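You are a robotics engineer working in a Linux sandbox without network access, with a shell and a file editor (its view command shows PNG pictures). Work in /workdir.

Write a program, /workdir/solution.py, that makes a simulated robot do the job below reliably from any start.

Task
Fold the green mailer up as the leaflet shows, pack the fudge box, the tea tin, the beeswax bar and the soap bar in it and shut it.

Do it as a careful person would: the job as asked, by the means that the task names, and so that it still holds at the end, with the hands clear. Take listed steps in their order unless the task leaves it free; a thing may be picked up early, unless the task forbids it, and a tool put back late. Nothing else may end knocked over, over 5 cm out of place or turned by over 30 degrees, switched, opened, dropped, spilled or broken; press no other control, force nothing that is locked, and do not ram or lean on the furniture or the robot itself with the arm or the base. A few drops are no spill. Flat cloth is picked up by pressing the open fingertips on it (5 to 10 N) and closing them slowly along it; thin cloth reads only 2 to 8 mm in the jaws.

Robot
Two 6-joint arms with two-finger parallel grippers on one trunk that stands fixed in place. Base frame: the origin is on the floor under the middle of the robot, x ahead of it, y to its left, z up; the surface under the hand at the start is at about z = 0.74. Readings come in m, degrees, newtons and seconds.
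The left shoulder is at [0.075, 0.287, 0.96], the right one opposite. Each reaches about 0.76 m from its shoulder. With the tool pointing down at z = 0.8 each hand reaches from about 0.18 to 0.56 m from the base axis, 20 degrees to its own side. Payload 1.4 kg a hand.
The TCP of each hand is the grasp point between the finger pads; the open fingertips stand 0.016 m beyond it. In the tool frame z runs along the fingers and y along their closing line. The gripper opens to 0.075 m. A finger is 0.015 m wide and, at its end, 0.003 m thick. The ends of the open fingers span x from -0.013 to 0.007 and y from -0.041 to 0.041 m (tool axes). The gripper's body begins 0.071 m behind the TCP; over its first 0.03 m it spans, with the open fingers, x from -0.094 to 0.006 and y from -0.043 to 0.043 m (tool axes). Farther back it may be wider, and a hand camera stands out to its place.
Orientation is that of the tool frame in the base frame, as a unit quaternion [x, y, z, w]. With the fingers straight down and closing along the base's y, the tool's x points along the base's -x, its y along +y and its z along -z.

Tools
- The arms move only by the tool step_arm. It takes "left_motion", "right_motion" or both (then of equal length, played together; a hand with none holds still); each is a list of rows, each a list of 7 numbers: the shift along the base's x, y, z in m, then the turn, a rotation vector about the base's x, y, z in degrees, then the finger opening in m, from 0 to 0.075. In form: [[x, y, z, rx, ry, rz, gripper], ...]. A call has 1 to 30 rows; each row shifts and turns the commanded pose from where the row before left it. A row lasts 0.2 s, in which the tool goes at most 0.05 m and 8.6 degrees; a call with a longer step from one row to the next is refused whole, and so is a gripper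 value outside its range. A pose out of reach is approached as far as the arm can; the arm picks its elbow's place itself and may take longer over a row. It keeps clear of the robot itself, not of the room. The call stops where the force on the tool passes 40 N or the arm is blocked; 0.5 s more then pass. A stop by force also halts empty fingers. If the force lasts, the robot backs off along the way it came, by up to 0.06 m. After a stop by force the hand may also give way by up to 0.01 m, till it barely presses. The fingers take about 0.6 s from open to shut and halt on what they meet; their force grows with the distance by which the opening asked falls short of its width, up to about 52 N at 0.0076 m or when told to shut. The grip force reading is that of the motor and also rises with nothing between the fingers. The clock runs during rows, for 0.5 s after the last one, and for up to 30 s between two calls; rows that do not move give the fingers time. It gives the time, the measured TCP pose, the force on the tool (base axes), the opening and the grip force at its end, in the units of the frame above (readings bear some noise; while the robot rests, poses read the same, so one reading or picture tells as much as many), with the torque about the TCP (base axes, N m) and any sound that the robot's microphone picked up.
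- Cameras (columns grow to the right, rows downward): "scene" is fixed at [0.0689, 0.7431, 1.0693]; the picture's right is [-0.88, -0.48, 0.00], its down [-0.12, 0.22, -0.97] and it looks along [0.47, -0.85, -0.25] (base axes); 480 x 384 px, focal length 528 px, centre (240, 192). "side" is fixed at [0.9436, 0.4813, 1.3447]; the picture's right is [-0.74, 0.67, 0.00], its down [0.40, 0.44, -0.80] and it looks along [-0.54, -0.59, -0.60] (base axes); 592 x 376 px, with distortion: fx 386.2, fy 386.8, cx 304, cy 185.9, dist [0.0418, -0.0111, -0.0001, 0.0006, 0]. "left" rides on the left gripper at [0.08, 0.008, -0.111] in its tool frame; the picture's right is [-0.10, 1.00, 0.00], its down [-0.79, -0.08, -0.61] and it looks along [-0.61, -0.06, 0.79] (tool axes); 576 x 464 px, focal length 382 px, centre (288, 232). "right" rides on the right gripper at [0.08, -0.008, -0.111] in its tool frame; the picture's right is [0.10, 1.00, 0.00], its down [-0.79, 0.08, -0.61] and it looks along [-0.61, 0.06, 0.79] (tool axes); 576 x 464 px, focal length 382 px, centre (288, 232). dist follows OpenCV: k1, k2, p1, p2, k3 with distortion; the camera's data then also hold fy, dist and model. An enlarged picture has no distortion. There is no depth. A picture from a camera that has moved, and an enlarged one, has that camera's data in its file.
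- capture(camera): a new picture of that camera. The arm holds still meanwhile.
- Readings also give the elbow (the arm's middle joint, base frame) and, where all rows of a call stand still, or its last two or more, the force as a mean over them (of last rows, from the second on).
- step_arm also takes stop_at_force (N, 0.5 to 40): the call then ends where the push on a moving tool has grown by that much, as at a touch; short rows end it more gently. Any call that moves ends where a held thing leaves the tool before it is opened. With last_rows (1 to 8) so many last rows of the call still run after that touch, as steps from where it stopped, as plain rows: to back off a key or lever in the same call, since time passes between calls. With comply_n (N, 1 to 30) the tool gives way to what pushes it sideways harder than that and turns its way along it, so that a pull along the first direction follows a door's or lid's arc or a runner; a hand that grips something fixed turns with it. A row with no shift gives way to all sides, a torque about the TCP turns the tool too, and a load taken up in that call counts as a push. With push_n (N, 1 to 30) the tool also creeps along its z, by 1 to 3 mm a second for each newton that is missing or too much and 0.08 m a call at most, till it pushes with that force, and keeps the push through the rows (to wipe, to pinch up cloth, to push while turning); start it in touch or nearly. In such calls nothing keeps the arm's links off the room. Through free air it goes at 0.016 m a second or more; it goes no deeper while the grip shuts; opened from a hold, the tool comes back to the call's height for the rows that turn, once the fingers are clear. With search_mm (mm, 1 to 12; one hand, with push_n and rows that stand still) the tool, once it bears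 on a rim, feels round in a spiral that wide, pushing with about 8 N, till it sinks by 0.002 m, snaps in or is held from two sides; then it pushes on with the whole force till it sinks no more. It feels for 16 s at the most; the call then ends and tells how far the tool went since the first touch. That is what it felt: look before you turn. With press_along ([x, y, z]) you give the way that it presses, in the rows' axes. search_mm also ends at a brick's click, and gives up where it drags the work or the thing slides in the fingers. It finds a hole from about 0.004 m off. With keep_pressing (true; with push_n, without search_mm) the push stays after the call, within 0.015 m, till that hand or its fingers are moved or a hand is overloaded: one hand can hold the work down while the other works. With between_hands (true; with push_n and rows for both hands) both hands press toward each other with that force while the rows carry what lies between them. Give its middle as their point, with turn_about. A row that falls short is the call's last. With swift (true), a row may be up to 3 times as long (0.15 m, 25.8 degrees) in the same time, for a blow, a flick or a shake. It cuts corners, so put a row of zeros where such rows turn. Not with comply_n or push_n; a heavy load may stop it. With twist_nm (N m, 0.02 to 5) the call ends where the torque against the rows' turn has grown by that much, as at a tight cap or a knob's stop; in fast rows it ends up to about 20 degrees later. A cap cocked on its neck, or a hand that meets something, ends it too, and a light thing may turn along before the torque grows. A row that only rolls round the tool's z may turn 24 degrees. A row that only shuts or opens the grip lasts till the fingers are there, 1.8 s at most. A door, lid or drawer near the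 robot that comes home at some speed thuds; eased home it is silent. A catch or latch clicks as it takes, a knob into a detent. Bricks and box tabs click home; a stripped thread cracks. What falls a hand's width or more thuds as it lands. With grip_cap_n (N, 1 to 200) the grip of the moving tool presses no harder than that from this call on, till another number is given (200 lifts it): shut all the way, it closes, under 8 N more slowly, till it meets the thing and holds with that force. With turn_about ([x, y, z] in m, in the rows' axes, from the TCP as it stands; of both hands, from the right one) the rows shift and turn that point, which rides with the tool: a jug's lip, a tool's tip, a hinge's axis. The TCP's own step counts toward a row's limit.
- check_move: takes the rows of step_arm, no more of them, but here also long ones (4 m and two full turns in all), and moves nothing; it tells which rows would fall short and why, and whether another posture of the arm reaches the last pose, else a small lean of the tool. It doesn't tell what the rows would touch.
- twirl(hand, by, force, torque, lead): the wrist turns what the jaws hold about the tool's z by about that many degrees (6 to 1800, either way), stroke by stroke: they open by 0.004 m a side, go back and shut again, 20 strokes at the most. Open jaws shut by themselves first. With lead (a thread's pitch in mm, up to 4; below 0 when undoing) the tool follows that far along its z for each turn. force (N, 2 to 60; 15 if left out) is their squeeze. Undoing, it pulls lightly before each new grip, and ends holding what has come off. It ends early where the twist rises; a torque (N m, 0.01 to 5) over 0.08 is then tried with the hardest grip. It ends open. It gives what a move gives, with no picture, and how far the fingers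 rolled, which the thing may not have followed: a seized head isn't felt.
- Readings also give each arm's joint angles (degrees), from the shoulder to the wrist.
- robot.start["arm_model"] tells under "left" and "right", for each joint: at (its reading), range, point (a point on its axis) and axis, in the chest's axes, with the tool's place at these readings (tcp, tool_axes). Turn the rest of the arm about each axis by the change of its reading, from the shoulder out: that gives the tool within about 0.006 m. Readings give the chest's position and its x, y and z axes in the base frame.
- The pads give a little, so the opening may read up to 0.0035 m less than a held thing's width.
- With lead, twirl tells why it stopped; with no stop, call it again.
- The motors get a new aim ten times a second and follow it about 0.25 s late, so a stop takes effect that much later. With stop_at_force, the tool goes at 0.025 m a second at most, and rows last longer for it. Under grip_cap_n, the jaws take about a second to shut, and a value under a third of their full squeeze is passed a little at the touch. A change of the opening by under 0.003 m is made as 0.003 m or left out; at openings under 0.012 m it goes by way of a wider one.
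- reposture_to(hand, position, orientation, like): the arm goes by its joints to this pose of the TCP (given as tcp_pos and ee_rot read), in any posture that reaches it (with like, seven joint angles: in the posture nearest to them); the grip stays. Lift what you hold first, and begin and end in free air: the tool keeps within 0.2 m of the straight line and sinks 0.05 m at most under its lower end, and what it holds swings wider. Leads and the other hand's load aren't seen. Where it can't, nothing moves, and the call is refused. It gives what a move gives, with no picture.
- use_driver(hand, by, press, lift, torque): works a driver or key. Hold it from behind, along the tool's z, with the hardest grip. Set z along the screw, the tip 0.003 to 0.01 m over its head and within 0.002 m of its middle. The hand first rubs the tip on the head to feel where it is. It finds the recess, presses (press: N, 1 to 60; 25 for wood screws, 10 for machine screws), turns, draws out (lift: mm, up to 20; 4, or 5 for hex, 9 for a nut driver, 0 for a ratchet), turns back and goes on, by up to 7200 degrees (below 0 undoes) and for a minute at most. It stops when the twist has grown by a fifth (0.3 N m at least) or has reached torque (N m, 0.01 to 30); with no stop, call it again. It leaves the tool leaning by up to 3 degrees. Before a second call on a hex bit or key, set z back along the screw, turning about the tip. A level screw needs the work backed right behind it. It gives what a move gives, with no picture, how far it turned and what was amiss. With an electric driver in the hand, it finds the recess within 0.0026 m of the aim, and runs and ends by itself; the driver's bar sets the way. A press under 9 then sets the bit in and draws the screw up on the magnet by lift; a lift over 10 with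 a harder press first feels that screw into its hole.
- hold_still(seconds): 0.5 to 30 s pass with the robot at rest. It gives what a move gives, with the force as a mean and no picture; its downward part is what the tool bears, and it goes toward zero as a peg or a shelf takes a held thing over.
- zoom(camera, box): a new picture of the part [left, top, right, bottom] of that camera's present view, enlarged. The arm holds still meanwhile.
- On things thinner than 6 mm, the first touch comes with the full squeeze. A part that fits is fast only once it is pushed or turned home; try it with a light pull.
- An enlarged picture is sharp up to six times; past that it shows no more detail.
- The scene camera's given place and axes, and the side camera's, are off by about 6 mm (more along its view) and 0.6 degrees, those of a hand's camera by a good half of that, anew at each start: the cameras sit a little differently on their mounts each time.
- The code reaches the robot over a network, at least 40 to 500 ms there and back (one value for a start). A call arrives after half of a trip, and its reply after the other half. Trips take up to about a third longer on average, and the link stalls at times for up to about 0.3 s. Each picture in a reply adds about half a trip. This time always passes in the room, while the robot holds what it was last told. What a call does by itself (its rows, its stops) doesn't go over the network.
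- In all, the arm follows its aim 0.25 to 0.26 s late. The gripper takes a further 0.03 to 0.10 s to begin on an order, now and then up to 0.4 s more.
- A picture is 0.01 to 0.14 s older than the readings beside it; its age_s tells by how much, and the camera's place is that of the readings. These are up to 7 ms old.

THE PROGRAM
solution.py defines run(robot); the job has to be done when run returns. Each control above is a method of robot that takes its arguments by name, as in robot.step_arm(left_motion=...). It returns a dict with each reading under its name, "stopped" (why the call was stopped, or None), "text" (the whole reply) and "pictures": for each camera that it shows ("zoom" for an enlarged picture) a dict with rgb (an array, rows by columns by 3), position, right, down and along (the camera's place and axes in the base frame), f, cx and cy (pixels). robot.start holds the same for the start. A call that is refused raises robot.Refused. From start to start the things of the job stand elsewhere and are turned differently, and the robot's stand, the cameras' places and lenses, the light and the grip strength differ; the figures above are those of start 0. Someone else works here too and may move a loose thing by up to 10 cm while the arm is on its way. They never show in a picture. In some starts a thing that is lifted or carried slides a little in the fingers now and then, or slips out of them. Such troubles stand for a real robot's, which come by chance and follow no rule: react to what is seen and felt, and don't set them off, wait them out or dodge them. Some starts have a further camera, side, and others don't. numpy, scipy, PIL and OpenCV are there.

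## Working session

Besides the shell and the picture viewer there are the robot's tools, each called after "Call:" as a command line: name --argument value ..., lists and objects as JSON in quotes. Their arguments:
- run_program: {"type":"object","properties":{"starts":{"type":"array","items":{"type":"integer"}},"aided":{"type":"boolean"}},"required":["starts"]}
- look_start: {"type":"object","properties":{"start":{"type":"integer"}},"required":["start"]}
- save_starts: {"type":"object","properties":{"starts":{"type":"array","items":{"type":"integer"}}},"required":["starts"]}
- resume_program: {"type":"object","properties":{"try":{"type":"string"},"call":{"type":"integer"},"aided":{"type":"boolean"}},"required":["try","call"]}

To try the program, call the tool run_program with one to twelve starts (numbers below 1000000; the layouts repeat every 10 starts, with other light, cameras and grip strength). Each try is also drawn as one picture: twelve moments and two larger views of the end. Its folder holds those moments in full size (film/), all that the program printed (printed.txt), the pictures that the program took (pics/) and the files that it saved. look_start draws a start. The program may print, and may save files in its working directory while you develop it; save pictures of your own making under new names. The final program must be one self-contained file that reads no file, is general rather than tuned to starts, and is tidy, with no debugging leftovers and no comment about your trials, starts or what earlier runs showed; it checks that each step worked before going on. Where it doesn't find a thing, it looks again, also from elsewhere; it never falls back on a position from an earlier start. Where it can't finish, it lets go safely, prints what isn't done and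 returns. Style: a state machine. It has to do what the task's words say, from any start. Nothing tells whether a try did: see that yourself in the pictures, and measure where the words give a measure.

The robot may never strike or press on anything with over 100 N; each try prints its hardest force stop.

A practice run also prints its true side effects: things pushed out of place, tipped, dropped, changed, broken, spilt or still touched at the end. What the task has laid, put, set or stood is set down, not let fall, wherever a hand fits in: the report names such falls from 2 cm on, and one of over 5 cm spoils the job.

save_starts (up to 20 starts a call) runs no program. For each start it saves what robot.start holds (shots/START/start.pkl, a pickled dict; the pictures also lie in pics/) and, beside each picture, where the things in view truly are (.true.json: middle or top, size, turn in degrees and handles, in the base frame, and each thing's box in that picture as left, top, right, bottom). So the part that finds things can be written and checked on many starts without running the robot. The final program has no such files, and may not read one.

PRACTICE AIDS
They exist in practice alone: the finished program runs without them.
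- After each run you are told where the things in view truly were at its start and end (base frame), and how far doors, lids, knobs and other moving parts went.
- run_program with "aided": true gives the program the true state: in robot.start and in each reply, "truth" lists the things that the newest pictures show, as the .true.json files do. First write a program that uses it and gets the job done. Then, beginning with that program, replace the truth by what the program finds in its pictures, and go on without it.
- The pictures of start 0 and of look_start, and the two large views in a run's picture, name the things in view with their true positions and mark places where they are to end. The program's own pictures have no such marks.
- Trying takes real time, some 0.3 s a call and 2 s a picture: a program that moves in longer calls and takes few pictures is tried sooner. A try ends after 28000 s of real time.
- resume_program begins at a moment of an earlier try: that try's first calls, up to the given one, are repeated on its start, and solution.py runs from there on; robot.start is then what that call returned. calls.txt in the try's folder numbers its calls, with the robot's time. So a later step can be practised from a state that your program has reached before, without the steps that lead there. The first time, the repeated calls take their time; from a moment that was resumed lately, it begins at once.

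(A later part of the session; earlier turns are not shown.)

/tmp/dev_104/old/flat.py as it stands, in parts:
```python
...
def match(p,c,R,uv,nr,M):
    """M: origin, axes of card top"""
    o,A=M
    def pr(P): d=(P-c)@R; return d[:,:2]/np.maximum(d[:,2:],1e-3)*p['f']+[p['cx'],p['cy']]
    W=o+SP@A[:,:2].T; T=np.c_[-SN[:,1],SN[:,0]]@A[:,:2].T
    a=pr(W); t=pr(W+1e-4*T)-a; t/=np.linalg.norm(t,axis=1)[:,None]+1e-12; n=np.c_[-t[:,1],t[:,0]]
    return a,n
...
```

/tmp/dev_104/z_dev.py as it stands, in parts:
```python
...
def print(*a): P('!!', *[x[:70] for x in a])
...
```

```bash
cd /workdir; cat dev/b_arm.py; cat dev/z_dev.py | sed -n 1,110p
```

```text
# ---------------------------------------------------------------- the arms

SIDE = {"left": 1, "right": -1}
JOINTS = [0, 1, 3, 4, 5, 6]
TIP = Frame((0, 0, 0.016))
WRIST = vec(-0.044, 0, -0.182)
BODY_EDGE = vec(0.006, 0, -0.087)                 # the front edge of the gripper's body, from the fingertips
OPEN, SHUT = 0.075, 0.0
TRUNK = vec(0.162, 0.85)                          # the x and z of the trunk's upper front edge
STIFFNESS = vec(80, 80, 80, 10, 10, 10)           # N m per radian, joint by joint
DRAG = np.radians([0.2, 0.8, 0.55, 0.33, 0.38, 0.48])  # how far a joint trails its command
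FLEX = np.radians([0.06, 0.05, 0.1, 0.66, 0.6, 0.6])    # radians per N m, unseen by the readings
LINK_MASS = (1.2, 0.9, 0.6, 0.8)

# The arm's error terms and their spreads: joint zeros, sag, backlash, base and camera mount.
ZERO, SAG, LASH, BASE, MOUNT = (slice(6 * k, 6 * k + 6) for k in range(5))
ERROR_SPREAD = np.r_[np.radians([0.7, 0.7, 0.7, 3, 3, 3]), np.radians([0.01, 0.06, 0.1, 0.4, 0.3, 0.01]),
                     np.radians([0.1] * 6), [0.015] * 3, np.radians([0.8] * 3),
                     [0.003] * 3, np.radians([0.4] * 3)]


def finger_hulls(gap):
    """Convex pieces of the fingers and their rail, in the fingertip frame."""
    sections = [(0.0, -0.006, 0.003), (-0.018, -0.022, 0.007), (-0.046, -0.05, 0.014),
                (-0.066, -0.094, 0.023), (-0.088, -0.094, 0.023)]
    hulls = [[(x, side * (gap / 2 + y), z) for z, back, thick in pair for x in (0.006, back) for y in (0, thick)]
             for side in (1, -1) for pair in zip(sections, sections[1:])]
    hulls.append([(x, y, z) for x in (0.008, -0.096) for y in (-0.05, 0.05) for z in (-0.074, -0.106)])
    return np.array(hulls)


class Arm:
    """One arm: its kinematics as read, and the errors that lie between reading and truth."""

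    def __init__(self, name, start):
        model, chest = start["arm_model"][name], vec(*start["chest position"])
        self.name, self.side = name, SIDE[name]
        self.at = np.radians(model["at"])[JOINTS]
        self.range = np.radians(model["range"])[JOINTS]
        self.points = np.array(model["point"])[JOINTS] + chest
        self.axes = np.array([unit(a) for a in np.array(model["axis"])[JOINTS]])
        self.rest = Frame(model["tcp"] + chest, orthonormal(np.array(model["tool_axes"]).T)) @ TIP
        self.error = np.zeros(30)
        self.read(start)
        self.mount = self.reading.inverse() @ camera_frame(start["pictures"][name])
        self.lose_track()
        self.sense, self.trim, self.drag = np.zeros(6), np.zeros(6), DRAG.copy()
        self.doubt = np.tile(np.diag(np.radians([0.4, 0.2]) ** 2), (6, 1, 1))
        self.grip = self.gap

    def lose_track(self):
        """Take the readings for the command, which is not known exactly."""
        self.sent, self.command, self.wanted = self.reading, self.q.copy(), self.q.copy()
        self.load = np.zeros(6)

    def read(self, reply):
        name = self.name
        self.reading = Frame(reply[name + "_tcp_pos"], Rotation.from_quat(reply[name + "_ee_rot"]).as_matrix()) @ TIP
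        self.q = self.solve(self.reading, np.radians(reply[name + "_joint angles"])[JOINTS])[0]
        self.gap = reply[name + "_finger_gap"]

    def chain(self, q):
        """The fingertip frame, and each joint's point and axis, at joint angles q."""
        axes, shift = np.eye(3), np.zeros(3)
        points, lines = np.empty((6, 3)), np.empty((6, 3))
        for j, (line, point, angle) in enumerate(zip(self.axes, self.points, q - self.at)):
            points[j], lines[j] = axes @ point + shift, axes @ line
            axes = axes @ rot(line * angle)
            shift = points[j] - axes @ point
        return Frame(shift, axes) @ self.rest, points, lines

    def jacobian(self, q):
        tip, points, lines = self.chain(q)
        return tip, np.vstack([np.cross(lines, tip.origin - points).T, lines.T])

    def solve(self, goal, q, offset=0.0):
        """Joint angles for a fingertip frame, and by how much they miss it (m); at a joint's end the turn gives way."""
        weight, (low, high) = vec(1, 1, 1, 0.05, 0.05, 0.05), self.range.T + offset + [[0.01], [-0.01]]
        for _ in range(40):
            tip, jacobian = self.jacobian(q)
            miss, jacobian = goal.minus(tip) * weight, jacobian * weight[:, None]
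            step = np.zeros(6)
            for _ in range(2):
                jacobian = jacobian * ~((q <= low) & (step < 0) | (q >= high) & (step > 0))
                step = np.linalg.solve(jacobian.T @ jacobian + 1e-6 * np.eye(6), miss @ jacobian)
            if np.abs(step).max() < 2e-5:
                break
            q = np.clip(q + step * min(1, 0.4 / np.abs(step).max()), low, high)
        return q, np.linalg.norm(miss)

    def gravity(self, q):
        tip, points, lines = self.chain(q)
        centres = [points[1:3].mean(0), points[2:4].mean(0), points[4], tip @ vec(-0.044, 0, -0.116)]
        weights = 9.8 * np.array(LINK_MASS)[:, None] * (np.arange(6) <= np.array([[1], [2], [3], [5]]))
        arms = np.array(centres)[:, None] - points
        return (weights * (arms[..., 0] * lines[:, 1] - arms[..., 1] * lines[:, 0])).sum(0)

    def footing(self, error):
        axes = rot(error[BASE][3:])
        return Frame(self.points[0] - axes @ self.points[0] + error[BASE][:3], axes)

    def true_tip(self, q, lag, error, torque=None):
        torque = self.gravity(q) if torque is None else torque
        bent = q + error[ZERO] + error[SAG] * torque + error[LASH] * np.tanh(lag / 0.002)
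        return self.footing(error) @ self.chain(bent)[0]

    def true_mount(self, error):
        return self.mount.nudged(error[MOUNT])

    @property
    def tip(self):
        """Where the fingertips truly are."""
        return self.true_tip(self.q - self.flex(self.q, self.load), self.command - self.q, self.error)

    @property
    def goal(self):
        """Where the fingertips are meant to be."""
        return self.true_tip(self.wanted - self.flex(self.wanted, self.load), np.zeros(6), self.error)

    @property
    def miss(self):
        """How far the fingertips are from their goal (m); a degree counts as a good millimetre and a half."""
        step = self.tip.minus(self.goal)
        return max(np.linalg.norm(step[:3]), np.linalg.norm(step[3:]) / 11)

    @property
    def push(self):
        """The force that the fingertips exert, judged by how far the joints stay behind."""
        levers = self.jacobian(self.q)[1][:3].T / STIFFNESS[:, None]
        return self.load[:3] + np.linalg.lstsq(levers, self.wanted - self.q, rcond=None)[0]

    def hulls(self):
        """Convex pieces that hold the whole arm."""
        tip, (_, shoulder, elbow, knuckle, motor, _) = self.tip, self.chain(self.q)[1]
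        wrist, palm, eye = tip @ np.array([WRIST, (-0.044, 0, -0.125), self.mount.origin])
        limbs = [(shoulder, elbow, 0.06), (elbow, knuckle, 0.06), (knuckle, wrist, 0.04), (wrist, palm, 0.032),
                 (wrist, wrist + 0.07 * unit(motor - wrist), 0.034), (palm, eye, 0.007), (eye, eye, 0.025)]
        return [*(tip @ finger_hulls(self.gap)), *(np.r_[a + r * CUBE, b + r * CUBE] for a, b, r in limbs)]

    def flex(self, q, load):
        """How far the links bend back behind the joints' readings under a load."""
        return FLEX * (load @ self.jacobian(q)[1]) if load.any() else 0

    def angles_for(self, goal, near=None, load=np.zeros(6)):
        """The joint readings that put the fingertips truly at `goal`, and the miss (m)."""
        near = self.wanted if near is None else near
        offset = self.error[ZERO] + self.error[SAG] * self.gravity(near)
        q, miss = self.solve(self.footing(self.error).inverse() @ goal, near + offset, offset)
        return q - self.error[ZERO] - self.error[SAG] * self.gravity(q - offset) + self.flex(q, load), miss

    def sweep(self, end, count):
        """Joint angles on the way to `end`, lifted where the fingertips would sag."""
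        way = np.linspace(self.wanted, end, count + 1)
        tips = [self.chain(q)[0] for q in way]
        heights = np.linspace(tips[0].origin[2], tips[-1].origin[2], count + 1)
        return [self.solve(tip.shifted((height - tip.origin[2]) * Z), q)[0] if height > tip.origin[2] + 0.001 else q
                for q, tip, height in zip(way, tips, heights)][1:]

    def learn(self):
        """In free air: revise each joint's offset and drag from where it has come to rest."""
        short = self.wanted - self.q
        for j, sense in enumerate(self.sense):
            doubt, cause = self.doubt[j] + np.diag(np.radians([0.1, 0.05]) ** 2), vec(1, sense)
            gain = doubt @ cause / (cause @ doubt @ cause + np.radians(0.12) ** 2)
            self.doubt[j] = doubt - np.outer(gain, cause @ doubt)
            self.trim[j], self.drag[j] = (self.trim[j], self.drag[j]) + gain * np.clip(short[j], -0.015, 0.015)
        self.drag = np.clip(self.drag, 0.3 * DRAG, 2 * DRAG)
        self.sense = np.where(np.abs(short) > 0.001, np.sign(short), self.sense)

    def outreach(self, frame):
        """The frame, tilted away from the shoulder as far as the arm needs to reach it in comfort."""
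        axis = np.cross(unit((frame.origin - self.points[0]) * vec(1, 1, 0)), Z)
        tilted = [Frame(frame.origin, turn(axis, tilt) @ frame.axes) for tilt in range(0, 52, 3)]
        return max(tilted, key=lambda option: min(self.slack(option), 8))

    def posture(self, goal):
        """As angles_for, whatever the arm's present posture."""
        bearing = -self.side * azimuth(goal @ WRIST - self.points[0])
        seeds = [np.radians([bearing, 40, 80, 50, yaw, roll]) for yaw in (45, 90, 135) for roll in (-80, 0, 80)]
        return self.angles_for(goal, max(seeds, key=lambda q: np.trace(self.chain(q)[0].axes.T @ goal.axes)))

    def slack(self, goal):
        """The least distance of a joint from its end at `goal` (degrees); negative if out of reach."""
        q, miss = self.posture(goal)
        if miss > 0.0002:
            return -1000 * miss
        return np.degrees(min(np.abs(q[:, None] - self.range).min(), q[2] - np.radians(50)))

    def comfort(self, goal):
        """The slack at `goal`, or less if the hand comes near the trunk."""
        parts = goal @ np.array([self.mount.origin, WRIST, (-0.08, 0.04, -0.09), (-0.08, -0.04, -0.09)])
        room = np.hypot(*np.maximum(parts[:, ::2] - TRUNK, 0).T).min() - 0.04
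        return min(self.slack(goal), room / 0.003)


# ---------------------------------------------------------------- development aids
import pickle, os, time, traceback, io, glob
np.set_printoptions(precision=1, suppress=True, linewidth=200)
LOG = open('log.txt', 'w')
def P(*a): _print(*[np.round(x, 2) if isinstance(x, float) else x for x in a], file=LOG, flush=True)
import builtins; _print = builtins.print
def print(*a): P('!!', *[x[:70] for x in a])
SPY=[None]
class Spy:
    job = None
    def __init__(s, robot, n=0): s.robot, s.n, s.start, s.Refused, s.last, s.T = robot, n, robot.start, robot.Refused, robot.start, {}; s.note(robot.start); SPY[0]=s
    def note(s, r):
        for t in r.get('truth') or ():
            o = s.T.get(t['name']); s.T[t['name']] = t
            if o and s.job and 'now' not in t and 'centre' in t and 'inside' not in t['name']:
                d = np.linalg.norm(vec(*t['centre']) - o['centre']); h = s.job.packer.holding
                f = sys._getframe(); names = set()
                while f: names.add(f.f_code.co_name); f = f.f_back
                own = names & ({'shove', 'lift_front', 'fold_front', 'overfold', 'raise_side', 'square_up'} if 'mailer' in t['name'] else {'draw_in', 'put', 'square_up', 'nudge'})
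                if d > 0.018 and not own and not (h and h[0].name == t['name']) and not any(g.packed and g.name == t['name'] for g in s.job.packer.goods): P(f"   [{s.n}] JUMP {t['name']} {d*1000:.0f} {t['yaw']-o['yaw']:.0f}", *(names & {'travel','hover','pinch','hold','tour','scan','release'}))
    def __getattr__(s, name):
        def call(**k):
            s.n += 1; r = getattr(s.robot, name)(**k); s.last = r; s.note(r)
            extra = [l for l in r['text'].split('\n') if not l.startswith(('left_', 'right_', 'time_s', 'chest', 'truth', 'stops so far')) and 'joints allow' not in l]
            if extra and name not in ('zoom', 'capture') and extra!=['stopped: None']: P('   [%d]' % s.n, ' | '.join(extra)[:300].replace('; the commanded pose is now the measured one',' (reset)').replace(' (the readings are from after the stop)',''), *([r.get('left_ft_force'), r.get('right_ft_force')] if r.get('stopped') else []))
            return r
        return call
def short(k): return k.replace('right ','R').replace('left ','L').replace('front ear','fE').replace('back ear','bE')
def true_mailer(spy):
    return spy.T['green mailer'], {n[13:].replace('lid wing', 'wing').replace('wall top', 'top').replace(' wall', '').replace(' flap', ''): t['now'] for n, t in spy.T.items() if 'now' in t}
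def now_angles(spy): return {n[13:].replace('lid wing', 'wing').replace('wall top', 'top').replace(' wall', '').replace(' flap', ''): t['now'] for t in spy.last.get('truth') or () for n in [t['name']] if 'now' in t}
def T(spy, tag=''):
    if 'green mailer' in spy.T:
        m = spy.T['green mailer']; P('  [%d]' % spy.n, tag, '|', *[round(c*1000) for c in m['centre']], m['yaw'], f"t{m['tilt']}" if m['tilt'] else '', ' '.join(f"{short(k)}={v:.0f}" for k, v in now_angles(spy).items() if abs(v) > 1.5))
    else: P('  [%d]' % spy.n, tag)
def overlay(view, mailer, name):
    im = view.rgb.copy(); im[view.hidden > 0] = im[view.hidden > 0] * 0.8 + 30
    for x, y in view.project(mailer.visible_edges(view.frame.origin)[0]):
        if abs(x) < 2000 and abs(y) < 2000: cv2.circle(im, (int(x), int(y)), 0, (255, 0, 255), -1)
    cv2.imwrite(name + '.png', im[..., ::-1])
class _Pk(pickle.Pickler):
    def persistent_id(s, o):
        if isinstance(o, type) and globals().get(o.__name__) is o and o.__module__ == Frame.__module__: return o.__name__
        if isinstance(o, Spy) or type(o).__name__ == 'function' and o.__name__ in ('<lambda>', 'yellow', 'azure', 'white', 'crimson'): return 'SPY'
    def reducer_override(s, o):
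        if type(o).__module__ == Frame.__module__ and globals().get(type(o).__name__) is type(o): return object.__new__, (type(o),), {k:v for k,v in o.__dict__.items() if k not in ('tones','wood','green_edges','glare')}
        return NotImplemented
class _Un(pickle.Unpickler):
    def persistent_load(s, n): return globals()[n]
def dump(o, name): _Pk(open(name + '.pkl', 'wb')).dump(o)
def load(path): return _Un(open(glob.glob('/workdir/runs/' + path + '.pkl')[0], 'rb')).load()
def state(arm, M=None):
    t, g = arm.tip, arm.goal
    if M is not None: t, g = M.inverse() @ t, M.inverse() @ g
    return f'{arm.name[0]} {t.origin * 1000} m{np.round(t.minus(g)[:3] * 1000).astype(int)} r{np.degrees(np.linalg.norm(t.minus(g)[3:])):.0f} g{arm.gap * 1000:.1f}'
def wrapped(cls, name):
    def deco(f):
        old = getattr(cls, name); setattr(cls, name, lambda *a, **k: f(old, *a, **k))
    return deco
import sys
def where():
    f = sys._getframe(3); return f'{f.f_code.co_name}'
@wrapped(Rig, 'move')
def _(old, rig, ways, *a, **k):
    old(rig, ways, *a, **k); spy = rig.robot; m = spy.job.folder.mailer
    if m: M = m.rocked(0).frame; T(spy, '.' + where() + ' ' + ' ; '.join(state(a, M) + (f" P{np.round(M.axes.T@a.push).astype(int)}" if a.load.any() else '') + f" F{np.linalg.norm(spy.last[a.name+'_ft_force']):.0f}/{spy.last[a.name+'_gripper_force']:.0f}" for a in ways))
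@wrapped(Rig, 'travel')
def _(old, rig, ways, *a, **k):
    old(rig, ways, *a, **k); T(rig.robot, '.' + where() + ' travel ' + ''.join(a.name[0] for a in ways))
_refit = refit
def refit(views, mailer, *a, **k):
    t0 = time.process_time(); res = _refit(views, mailer, *a, **k); _, sh, m = res; spy = SPY[0]; A = now_angles(spy)
    tm = spy.T.get('green mailer'); err = '' if not tm else f"err {np.round(m.frame.origin[:2]*1000-vec(*tm['centre'][:2])*1000).astype(int)} {wrap(m.frame.yaw-tm['yaw']):.0f}"
    P(' see', *np.round(m.frame.origin[:2]*1000).astype(int), f'{m.frame.yaw:.0f} t{np.degrees(np.arccos(m.frame.axes[2,2])):.0f} {err} sh {sh:.2f}', ' '.join(f"{short(k)}={v:.0f}" + (f"({A[k]:.0f})" if k in A and abs(A[k]-v) > 3 else '') for k, v in m.angles.items() if abs(v) > 4 or abs(A.get(k, 0)) > 9))
    dump((views, mailer, a, k, A), f'v_{spy.n}')
    for i, v in enumerate(views): overlay(v, m, f'o_{spy.n}_{i}')
    return res
def good_err(g, f):
    t = SPY[0].T.get(g.name)
    if f is None: return f'{g.name[:4]} none'
    return f"{g.name[:4]} {np.round(f.origin[:2]*1000).astype(int)} {f.yaw:.0f}" + (f" e{np.round((f.origin[:2]-t['centre'][:2])*1000).astype(int)} {(f.yaw-t['yaw']+90)%180-90:.0f}" if t else '')
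_bare = bare_table
def bare_table(views): dump((views, SPY[0].T), f'scan_{SPY[0].n}'); return _bare(views)
@wrapped(Packer, 'scan')
def _(old, p, goods): old(p, goods); P(' scan', *[good_err(g, g.frame) + ';' for g in goods])
@wrapped(Good, 'locate')
def _(old, g, view, frame, reach, spin):
    f, c = old(g, view, frame, reach, spin); free=0
    if spin < 90 and SPY[0] and reach < .021:
        d = (frame.inverse() @ f).minus(Frame()); P(' loc', good_err(g, f), f'c{c:.2f} d{np.round(d[:2]*1000).astype(int)}'); dump((view, frame, reach, spin, free, g.name), f'g_{SPY[0].n}')
    return f, c
@wrapped(Packer, 'put')
def _(old, p, frame, slide=0.):
    g = p.holding[0]; old(p, frame, slide); frame = frame.shifted(slide); t = SPY[0].T.get(g.name); P(' put', good_err(g, frame), t and f"t{t['tilt']}")
@wrapped(Packer, 'inspect')
def _(old, p, views, m):
    old(p, views, m)
    if not SPY[0]: return
    T = SPY[0].T; tm = T.get('green mailer'); out = []
    for g in p.goods:
        if g.packed:
            t = T.get(g.name); tr = np.round(Frame(tm['centre'], turn(Z, tm['yaw'])).inverse() @ t['centre'] * 1000).astype(int) if t and tm else ''
            out.append(f"{g.name[:4]} " + (f"{np.round((m.frame.inverse() @ g.frame.origin)[:2] * 1000).astype(int)} {(g.frame.yaw - m.frame.yaw) % 180:.0f}" if g.frame else 'none') + f" ({tr});")
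    if out: P(' put inside', *out)
@wrapped(Survey, 'add')
def _(old, s, name, view, *a):
    f0 = view.frame; ok = old(s, name, view, *a); s.__dict__.setdefault('note', []).append(name[0] + (f'{np.linalg.norm((view.frame@Frame((0,0,.2))).minus(f0@Frame((0,0,.2)))[:3])*1000:.0f}' if ok else '-')); return ok
@wrapped(Survey, 'tour')
```

```bash
cd /workdir; for r in 105_start81 105_start83 105_start86 105_start89 104_start70 104_start72 104_start77 104_start78; do echo $r; grep -A3 -h 'raise_side r .*; l\|raise_side l .*; r' runs/$r/log.txt | grep -v '^--' | python3 -c "
import sys,re
for l in sys.stdin:
    if 'raise_side' not in l: continue
    n=re.search(r'\[(\d+)\]',l)[1]; a,b=l.split('|'); 
    print(n, re.findall(r'm\[[^\]]*\]',a)[-1].replace('  ',' '), ' '.join(b.split()[:4]), ' '.join(x for x in b.split() if re.match(r'[LR](outer|top|inner)=',x) and not re.search(r'=(8[6-9]|9[0-2])$',x)), end=' || ')
print()
" | cut -c1-1100; done; grep ' see ' runs/105_start86/log.txt | cut -c1-200 | tail -12
```

```text
105_start81
404 m[ 4 -1 -3] 382 -4 742 -90.0 Rinner=7 Rtop=7 Router=12 || 405 m[ 0 -1 2] 382 -4 742 -90.0 Rinner=8 Rtop=9 Router=42 || 406 m[ 0 -1 0] 382 -4 742 -90.0 Rinner=6 Rtop=7 Router=73 || 407 m[ 0 0 -1] 382 -4 742 -90.0 Rinner=6 Rtop=7 || 457 m[-2 -1 -3] 389 -13 746 -93.0 Linner=7 Ltop=7 Louter=12 || 458 m[3 0 0] 389 -14 743 -93.0 Linner=9 Ltop=10 Louter=40 || 459 m[ 0 -2 0] 389 -14 741 -93.0 Linner=6 Ltop=7 Louter=72 || 460 m[ 1 -2 -1] 389 -14 741 -93.0 Linner=6 Ltop=7 || 
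105_start83
321 m[ 4 -1 -5] 377 3 742 -89.0 Rinner=7 Rtop=8 Router=13 || 322 m[-2 -3 2] 377 3 742 -89.0 Rinner=6 Rtop=8 Router=46 || 323 m[ 0 -2 -2] 377 3 742 -89.0 Rinner=6 Rtop=7 Router=76 || 324 m[ 1 0 -1] 377 3 742 -89.0 Rinner=6 Rtop=6 || 378 m[-3 -5 -8] 394 -8 746 -91.0 Linner=6 Ltop=7 Louter=12 || 379 m[ 0 -2 -2] 395 -9 743 -91.0 Linner=10 Ltop=11 Louter=38 || 380 m[-1 -5 -4] 395 -9 742 -91.0 Linner=6 Ltop=7 Louter=72 || 381 m[ 0 -4 -3] 395 -9 741 -91.0 Linner=6 Ltop=6 || 
105_start86
379 m[ 6 -2 -3] 390 8 742 -91.0 Rinner=6 Rtop=6 Router=10 || 380 m[ 2 -1 1] 391 9 742 -91.0 Rinner=8 Rtop=9 Router=40 || 381 m[ 3 -3 -2] 391 9 742 -91.0 Rinner=6 Rtop=7 Router=70 || 382 m[ 3 -2 -2] 391 9 741 -91.0 Rinner=6 Rtop=7 Router=85 || 443 m[-4 -2 -3] 400 -9 746 -93.0 Linner=6 Ltop=7 Louter=12 || 444 m[-5 -3 -5] 402 -10 745 -94.0 Linner=14 Ltop=23 Louter=27 || 445 m[ 3 -1 4] 402 -11 742 -94.0 Ltop=27 || 446 m[ 2 -4 -1] 402 -11 742 -94.0 Louter=7 Ltop=27 || 491 m[-2 2 0] 397 0 746 -91.0 Ltop=28 Louter=8 || 492 m[-2 1 1] 397 0 745 -92.0 Linner=10 Ltop=64 Louter=12 || 493 m[ 4 -1 3] 397 0 741 -92.0  || 494 m[ 4 -6 -2] 397 0 741 -92.0 Louter=4 || 538 m[-1 1 0] 396 1 746 -91.0 Ltop=31 Louter=7 || 539 m[-1 2 2] 396 0 746 -92.0 Linner=9 Ltop=68 Louter=12 || 540 m[ 3 -1 4] 396 0 741 -92.0  || 541 m[ 3 -6 -1] 396 0 741 -92.0 Louter=5 || 586 m[ 0 -2 -1] 394 1 746 -92.0 Ltop=33 Louter=6 || 587 m[-1 1 2] 394 1 746 -92.0 Linner=8 Ltop=69 Louter=11 || 588 m[ 3 -3 2] 394 1 741 -92.0 Louter=4 || 589 m[ 2 -6 -1] 394 1 741 -92.0 Louter=4 || 633 m[0 0 0] 393 0 746 -92.0 Ltop=35 Louter=6 || 634 m
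105_start89
390 m[ 5 -1 -3] 382 0 742 -89.0 Rinner=7 Rtop=8 Router=13 || 391 m[ 0 -1 0] 382 1 742 -89.0 Rinner=7 Rtop=8 Router=44 || 392 m[ 1 -2 0] 382 1 742 -89.0 Rinner=6 Rtop=7 Router=74 || 393 m[ 0 0 -1] 382 1 742 -89.0 Rinner=6 Rtop=7 || 445 m[-5 -1 -3] 389 -7 746 -90.0 Linner=6 Ltop=7 Louter=11 || 446 m[-1 -2 1] 389 -7 744 -90.0 Linner=8 Ltop=9 Louter=40 || 447 m[ 0 -4 -2] 389 -7 742 -90.0 Linner=6 Ltop=7 Louter=72 || 448 m[ 0 -1 1] 389 -7 742 -90.0 Linner=6 Ltop=6 || 
104_start70
366 m[ 5 -1 -4] 383 3 742 -90.0 Rinner=6 Rtop=7 Router=12 || 367 m[ 0 -3 1] 383 4 742 -90.0 Rinner=8 Rtop=9 Router=41 || 368 m[ 1 -3 1] 383 4 742 -90.0 Rinner=6 Rtop=7 Router=73 || 369 m[ 0 -2 -2] 383 4 742 -90.0 Rinner=6 Rtop=6 || 415 m[-4 0 -3] 397 -12 746 -87.0 Linner=6 Ltop=7 Rinner=97 Rtop=82 Louter=11 || 416 m[-1 0 0] 397 -13 744 -87.0 Linner=8 Ltop=12 Rinner=97 Rtop=82 Louter=38 || 417 m[-1 0 1] 397 -13 742 -87.0 Linner=6 Ltop=10 Rinner=97 Rtop=82 Louter=70 || 418 m[-2 1 -1] 397 -13 741 -87.0 Linner=6 Ltop=9 Rinner=97 Rtop=82 Louter=84 || 
104_start72
411 m[ 2 -4 -7] 380 7 742 -89.0 Rinner=6 Rtop=6 Router=10 || 412 m[ 1 -1 -2] 380 7 742 -89.0 Rinner=10 Rtop=10 Router=36 || 413 m[ 0 -3 -5] 380 7 742 -89.0 Rinner=6 Rtop=7 Router=71 || 414 m[ 0 -1 -2] 380 7 742 -89.0 Rinner=6 Rtop=6 || 462 m[-3 -1 0] 400 -11 746 -90.0 Linner=7 Ltop=8 Louter=13 || 463 m[ 4 -1 3] 400 -11 743 -90.0 Linner=7 Ltop=8 Louter=43 || 464 m[ 2 -1 2] 401 -11 741 -90.0 Linner=6 Ltop=7 Louter=73 || 465 m[1 1 1] 401 -11 741 -90.0 Linner=6 Ltop=7 || 
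104_start77
377 m[ 4 -1 -6] 382 -8 742 -89.0 Rinner=6 Rtop=7 Router=13 || 378 m[ 0 -2 0] 382 -7 742 -89.0 Rinner=8 Rtop=9 Router=42 || 379 m[-1 -3 -2] 382 -7 742 -89.0 Rinner=6 Rtop=7 Router=75 || 380 m[-1 -2 -2] 382 -7 742 -89.0 Rinner=6 Rtop=6 || 428 m[-4 -1 -4] 390 -16 746 -90.0 Linner=6 Ltop=7 Rinner=93 Louter=12 || 429 m[2 0 0] 390 -16 744 -90.0 Linner=10 Ltop=10 Rinner=93 Louter=40 || 430 m[ 2 0 -1] 390 -16 742 -90.0 Linner=6 Ltop=7 Rinner=93 Louter=74 || 431 m[ 2 -2 -3] 390 -16 742 -90.0 Linner=6 Ltop=6 Rinner=93 || 
104_start78
294 m[ 3 2 -1] 387 -8 742 -89.0 Rinner=6 Rtop=7 Router=13 || 295 m[ 0 -1 1] 388 -8 742 -89.0 Rinner=8 Rtop=9 Router=41 || 296 m[-3 -2 -1] 388 -8 742 -89.0 Rinner=6 Rtop=7 Router=75 || 297 m[ 1 -3 -3] 388 -8 742 -89.0 Rinner=5 Rtop=6 || 339 m[-5 0 -1] 395 -22 746 -90.0 Linner=6 Ltop=6 Rinner=101 Rtop=78 Louter=11 || 340 m[-2 -2 2] 395 -22 743 -90.0 Linner=8 Ltop=10 Rinner=101 Rtop=78 Louter=39 || 341 m[ 0 -4 1] 395 -22 741 -90.0 Linner=6 Ltop=7 Rinner=101 Rtop=78 Louter=71 || 342 m[-2 -3 -1] 395 -22 741 -90.0 Linner=6 Ltop=7 Rinner=101 Rtop=78 Louter=84 || 
 see 380 0 -91 t0 err [-8 -3] 1 sh 0.64 front=73 back=65 LfE=82 LbE=76 Lwing=-5(0) RfE=80 RbE=77
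 see 383 6 -91 t0 err [-9 -1] 0 sh 0.61 front=85 back=64 LfE=82 LbE=76 Lwing=-4(0) RfE=80 RbE=77 Router=40
 see 396 -4 -83 t0 err [-10   0] 1 sh 0.51 front=90 back=90 lid=-4 LfE=83 LbE=84(72) Lwing=-6(0) RfE=90 RbE=90 Router=90 Rtop=90 Rinner=90
 see 386 -3 -90 t0 err [-9 -1] -0 sh 0.58 front=90 back=90 LfE=82 LbE=72 Lwing=-7(0) RfE=90 RbE=90 Router=90 Rtop=90 Rinner=90 Rwing=-5(-1)
 see 410 -7 -93 t0 err [-9 -2] -0 sh 0.52 front=89 back=90 LfE=72 LbE=59 Louter=7 Ltop=13(27) Linner=11(-1) RfE=90 RbE=90 Router=90 Rtop=90 Rinner=90
 see 389 0 -90 t0 err [-9 -2] -0 sh 0.54 front=89 back=90 lid=-4 LfE=72 LbE=58 Louter=8 Ltop=13(27) Linner=10(-1) Lwing=-7(0) RfE=90 RbE=90 Router=90 Rtop=90 Rinner=90 Rwing=-6(-1)
 see 402 -2 -92 t0 err [-8 -2] -0 sh 0.52 front=89 back=90 LfE=77 LbE=58 Louter=6 Ltop=17(31) Linner=12(-0) RfE=90 RbE=90 Router=90 Rtop=90 Rinner=90
 see 388 -1 -90 t0 err [-8 -3] 1 sh 0.55 front=89 back=90 LfE=78 LbE=58 Louter=8 Ltop=16(31) Linner=11(-0) Lwing=-6(0) RfE=90 RbE=90 Router=90 Rtop=90 Rinner=90
 see 404 -1 -92 t0 err [-7 -2] 0 sh 0.52 front=89 back=90 LfE=76 LbE=58 Louter=5 Ltop=20(33) Linner=12(-0) RfE=90 RbE=90 Router=90 Rtop=90 Rinner=90
 see 387 -1 -91 t0 err [-8 -2] 0 sh 0.55 front=89 back=90 LfE=77 LbE=58 Louter=7 Ltop=19(33) Linner=11(-0) Lwing=-6(0) RfE=90 RbE=90 Router=90 Rtop=90 Rinner=90 Rwing=-6(-1)
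 see 403 -2 -92 t0 err [-7 -2] 0 sh 0.53 front=89 back=90 LfE=77 LbE=58 Louter=6 Ltop=22(35) Linner=12(-0) RfE=90 RbE=90 Router=90 Rtop=90 Rinner=90 Rwing=-4(-1)
 see 386 -1 -91 t0 err [-8 -1] -0 sh 0.56 front=89 back=90 LfE=78 LbE=58 Louter=7 Ltop=21(35) Linner=10(-0) Lwing=-6(0) RfE=90 RbE=90 Router=90 Rtop=90 Rinner=90 Rwing=-6(-1)
```

```bash
cd /workdir; for r in 105_start81 105_start83 104_start70 104_start72 104_start77 104_start78 103_start64 103_start65; do echo $r; grep -h 'squeeze_tuck r\|shut_lid r\|press_home r' runs/$r/log.txt | python3 -c "
import sys,re
for l in list(sys.stdin)[-20:]:
    n=re.search(r'\[(\d+)\]',l)[1]; a,b=l.split('|'); 
    g=lambda k:(re.findall(k+r'=(-?\d+)',b) or ['.'])[0]
    print(re.sub(' +',' ',re.findall(r'm\[[^\]]*\]',a)[-1]).replace('[ ','[')[1:], b.split()[0], 'T'+g('tuck'), 'L'+g('lid'), 'g'+re.search(r'F\d+/(\d+)',a)[1], end=' | ')
print()
"; done; sed -n 1,60p dev/c_mailer.py
```

```text
105_start81
[-2 -2 -1] 377 T48 L. g0 | [-1 4 6] 377 T53 L. g0 | [0 8 5] 377 T71 L. g0 | [-2 7 5] 377 T92 L. g0 | [-1 10 2] 377 T112 L. g1 | [2 3 -4] 377 T126 L. g1 | [1 3 -3] 377 T131 L. g2 | [1 6 -3] 377 T132 L6 g2 | [0 12 6] 377 T130 L22 g3 | [0 10 11] 377 T129 L42 g3 | [0 5 7] 377 T128 L53 g4 | [0 -1 -4] 377 T124 L69 g4 | [0 -1 -5] 377 T123 L76 g4 | [3 -3 -8] 377 T96 L83 g0 | [3 -8 -10] 378 T91 L89 g0 | [4 -6 -5] 378 T89 L91 g0 | [2 -4 4] 378 T89 L91 g0 | [1 -3 5] 378 T89 L91 g0 | [1 -3 -1] 378 T89 L91 g0 | [-1 3 3] 378 T89 L91 g0 | 
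105_start83
[-2 -1 -1] 373 T71 L. g0 | [-3 1 3] 373 T76 L. g0 | [-1 -2 -4] 373 T92 L. g0 | [-1 0 -3] 373 T103 L. g1 | [-1 2 1] 373 T108 L. g0 | [-1 1 3] 373 T112 L. g0 | [-1 2 6] 372 T116 L. g4 | [0 4 6] 372 T117 L6 g3 | [-1 3 8] 372 T117 L26 g2 | [-1 -1 5] 374 T116 L48 g4 | [-1 -2 3] 374 T116 L57 g4 | [-2 -6 -2] 374 T113 L68 g4 | [-1 -6 -5] 374 T112 L76 g4 | [4 -7 -8] 373 T97 L82 g0 | [4 -13 -10] 374 T92 L88 g0 | [5 -10 -6] 374 T89 L91 g0 | [3 -9 3] 374 T88 L91 g0 | [3 -8 3] 374 T88 L91 g0 | [1 -6 -2] 374 T88 L91 g0 | [-2 -1 1] 374 T88 L91 g0 | 
104_start70
[-3 0 0] 359 T49 L. g0 | [-1 3 3] 359 T52 L. g0 | [-1 7 4] 359 T71 L. g0 | [-1 3 5] 359 T90 L. g0 | [0 3 0] 359 T112 L. g0 | [1 0 -2] 359 T121 L. g1 | [0 1 0] 359 T126 L. g3 | [0 3 1] 359 T127 L6 g2 | [0 7 7] 359 T125 L23 g2 | [-2 21 23] 358 T134 L30 g3 | [-3 3 5] 358 T130 L53 g3 | [-3 0 1] 358 T128 L64 g4 | [-2 0 -1] 358 T127 L72 g4 | [6 -5 -7] 357 T97 L82 g0 | [6 -11 -10] 360 T91 L89 g0 | [6 -10 -5] 360 T89 L91 g0 | [5 -9 3] 360 T89 L91 g0 | [6 -10 2] 360 T89 L91 g0 | [-1 -2 3] 361 T89 L91 g0 | [-1 -1 3] 361 T89 L91 g0 | 
104_start72
[-3 1 4] 380 T50 L. g0 | [-1 2 7] 380 T54 L. g0 | [0 5 3] 380 T76 L. g0 | [0 7 4] 380 T93 L. g0 | [1 8 2] 380 T112 L. g1 | [1 4 -1] 380 T122 L. g2 | [2 3 -4] 379 T131 L. g0 | [2 5 -4] 380 T133 L6 g2 | [1 11 4] 379 T132 L23 g3 | [0 25 22] 378 T139 L29 g4 | [0 9 8] 378 T135 L51 g3 | [0 4 3] 378 T133 L63 g4 | [0 3 2] 378 T133 L71 g4 | [6 -6 -8] 377 T96 L83 g0 | [7 -11 -10] 378 T90 L90 g0 | [7 -8 -3] 378 T89 L91 g0 | [7 -6 6] 378 T89 L91 g0 | [6 -5 5] 378 T89 L91 g0 | [0 -4 0] 378 T88 L91 g0 | [2 -2 0] 378 T88 L91 g0 | 
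104_start77
[-1 1 1] 378 T50 L. g0 | [-2 5 1] 378 T55 L. g0 | [0 7 2] 378 T75 L. g0 | [0 5 4] 378 T93 L. g1 | [0 7 3] 378 T109 L. g1 | [0 0 -3] 378 T123 L. g1 | [0 1 -1] 378 T128 L. g2 | [0 3 -2] 378 T131 L6 g1 | [0 8 4] 378 T130 L23 g3 | [-2 23 20] 376 T138 L29 g4 | [-2 9 10] 376 T136 L48 g3 | [-1 4 4] 376 T135 L61 g4 | [-1 3 3] 376 T134 L69 g4 | [3 -7 -7] 375 T96 L82 g0 | [4 -11 -9] 377 T91 L89 g0 | [6 -9 -5] 377 T89 L91 g0 | [5 -7 5] 377 T89 L91 g0 | [4 -9 4] 377 T89 L91 g0 | [1 -3 -2] 380 T89 L91 g0 | [0 0 0] 380 T89 L91 g0 | 
104_start78
[2 2 3] 383 T50 L. g0 | [-2 4 4] 383 T58 L. g0 | [-1 -1 0] 383 T83 L. g0 | [0 0 -1] 383 T102 L. g1 | [-1 1 5] 383 T102 L. g2 | [0 3 6] 383 T110 L. g2 | [-1 4 6] 383 T121 L. g1 | [0 1 1] 383 T126 L8 g2 | [-1 4 8] 383 T124 L26 g2 | [-1 1 7] 384 T123 L48 g4 | [-2 -1 3] 386 T122 L59 g5 | [-1 -2 -4] 387 T119 L71 g4 | [-1 -2 -5] 387 T119 L77 g4 | [6 -6 -10] 387 T94 L86 g0 | [6 -10 -12] 387 T89 L91 g0 | [6 -10 -4] 387 T89 L91 g0 | [4 -9 5] 387 T89 L91 g0 | [5 -8 5] 387 T89 L91 g0 | [0 0 1] 389 T89 L91 g0 | [0 1 2] 389 T89 L91 g0 | 
103_start64
[0 0 2] 384 T50 L. g0 | [-2 5 1] 384 T60 L. g0 | [-1 6 5] 384 T69 L. g0 | [-2 6 6] 384 T88 L. g1 | [-2 7 5] 384 T107 L. g0 | [0 -1 -7] 384 T130 L. g3 | [2 1 -7] 383 T137 L. g3 | [3 4 -6] 383 T137 L6 g2 | [2 11 4] 379 T135 L20 g2 | [2 9 9] 379 T135 L40 g4 | [1 6 8] 379 T135 L50 g3 | [0 0 0] 379 T133 L64 g4 | [0 0 -1] 379 T132 L71 g4 | [2 -7 -4] 379 T98 L80 g4 | [4 -14 -8] 382 T91 L88 g0 | [5 -12 -5] 382 T89 L91 g0 | [4 -11 4] 382 T89 L91 g0 | [3 -11 4] 382 T88 L91 g0 | [-3 -1 3] 383 T88 L91 g0 | [-4 0 4] 383 T88 L91 g0 | 
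103_start65
[-2 4 5] 370 T55 L. g0 | [-2 5 9] 370 T71 L. g0 | [0 1 4] 370 T85 L. g0 | [1 2 -1] 370 T101 L. g0 | [0 2 0] 370 T112 L. g1 | [1 1 1] 370 T118 L. g1 | [1 2 2] 370 T123 L. g3 | [0 -1 0] 370 T127 L9 g1 | [0 3 4] 370 T127 L27 g3 | [0 1 4] 370 T125 L48 g4 | [0 -4 -2] 370 T123 L61 g4 | [1 -4 -6] 370 T121 L71 g4 | [0 -5 -6] 370 T120 L77 g4 | [9 -7 -11] 370 T94 L85 g0 | [9 -12 -12] 369 T89 L91 g0 | [8 -11 -4] 369 T89 L91 g0 | [8 -8 5] 369 T89 L91 g0 | [9 -11 2] 369 T89 L91 g0 | [3 -4 0] 371 T89 L91 g0 | [3 -3 -2] 371 T89 L91 g0 | 


# ---------------------------------------------------------------- the mailer
# Its frame: the origin under the middle of the floor, x to its right side, y toward the lid.

TABLE = 0.74
CARD = 2.9 * MM
FRONT_Y, BACK_Y, SIDE_X, EAR_X, WALL = -0.0665, 0.0665, 0.1083, 0.105, 0.0632
LID_Y, TUCK_Y, WING_X, INNER = 0.1297, 0.259, 0.0972, 0.0607
CREASE_STIFFNESS = {"front": 1.0, "back": 1.0, "lid": 0.6, "tuck": 0.65, "ear": 0.27, "side": 0.65, "wing": 0.25}


def springback(angle):
    """Where a crease comes to rest after it was bent to `angle`."""
    return max(0.565 * (angle - 8), 0)


def resistance(kind, angle, most=0):
    """The moment that holds a crease at `angle` when it has been bent to `most` before."""
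    return CREASE_STIFFNESS[kind] * np.radians(max(angle - springback(max(angle, most)), 0))


def mirrored(half):
    return half + [(-x, y) for x, y in half[::-1] if x]


def panel_table():
    """Each panel's name, parent, a point of its crease, the way it extends, and its outline (mm)."""
    panels = [
        ("floor", None, (0, 0), (0, 1), mirrored([(108.3, -66.5), (108.3, 66.5)])),
        ("front", "floor", (0, -66.5), (0, -1), mirrored(
            [(0, -118.5), (4, -119.3), (7.8, -121.7), (10.2, -125.3), (11, -129.5), (105.3, -129.5), (105.3, -66.5)])),
        ("back", "floor", (0, 66.5), (0, 1), mirrored([(105.3, 66.5), (105.3, 129.7)])),
        ("lid", "back", (0, 129.7), (0, 1), mirrored([(97.2, 129.7), (97.2, 259.3)])),
        ("tuck", "lid", (0, 259.3), (0, 1), mirrored(
            [(92, 259.3), (92, 296), (90.5, 303.5), (86, 310), (79.5, 314.3), (72, 315.8)]))]
    ear = [(105.3, 69.5), (163.5, 69.5), (166.5, 72.5), (166.5, 112), (143, 124.5), (105.3, 126.8)]
    wing = [(97.2, 131.4), (104, 132.5), (112, 136.5), (120, 142.3), (128, 150.5), (135, 159.5),
            (150.3, 187), (150.3, 234), (97.2, 252.8)]
    for hand, s in SIDE.items():
        for name, parent, crease, outline in (
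                ("front ear", "front", (105.3, -66.5), [(x, -y) for x, y in ear]),
                ("back ear", "back", (105.3, 66.5), ear),
                ("outer", "floor", (108.3, 0), [(108.3, -68), (171.4, -68), (171.4, 68), (108.3, 68)]),
                ("top", hand + " outer", (171.4, 0), [(171.4, -64.5), (177.8, -64.2), (177.8, 64.2), (171.4, 64.5)]),
                ("inner", hand + " top", (177.8, 0), [(177.8, -64.2), (238.5, -61), (238.5, 61), (177.8, 64.2)]),
                ("wing", "lid", (97.2, 129.7), wing)):
            panels.append((f"{hand} {name}", parent, (-s * crease[0], crease[1]), (-s, 0), [(-s * x, y) for x, y in outline]))
    return panels


class Pattern:
    """The die-cut shape: which panel lies where, and points along all edges."""
    CELL, CORNER, SPACING = 0.25 * MM, vec(-0.26, -0.15), 2 * MM

    def __init__(self):
        table = panel_table()
        self.names = [row[0] for row in table]
        self.parent = [self.names.index(row[1]) if row[1] else -1 for row in table]
        self.crease = np.array([(x * MM, y * MM, CARD / 2) for _, _, (x, y), _, _ in table])
```

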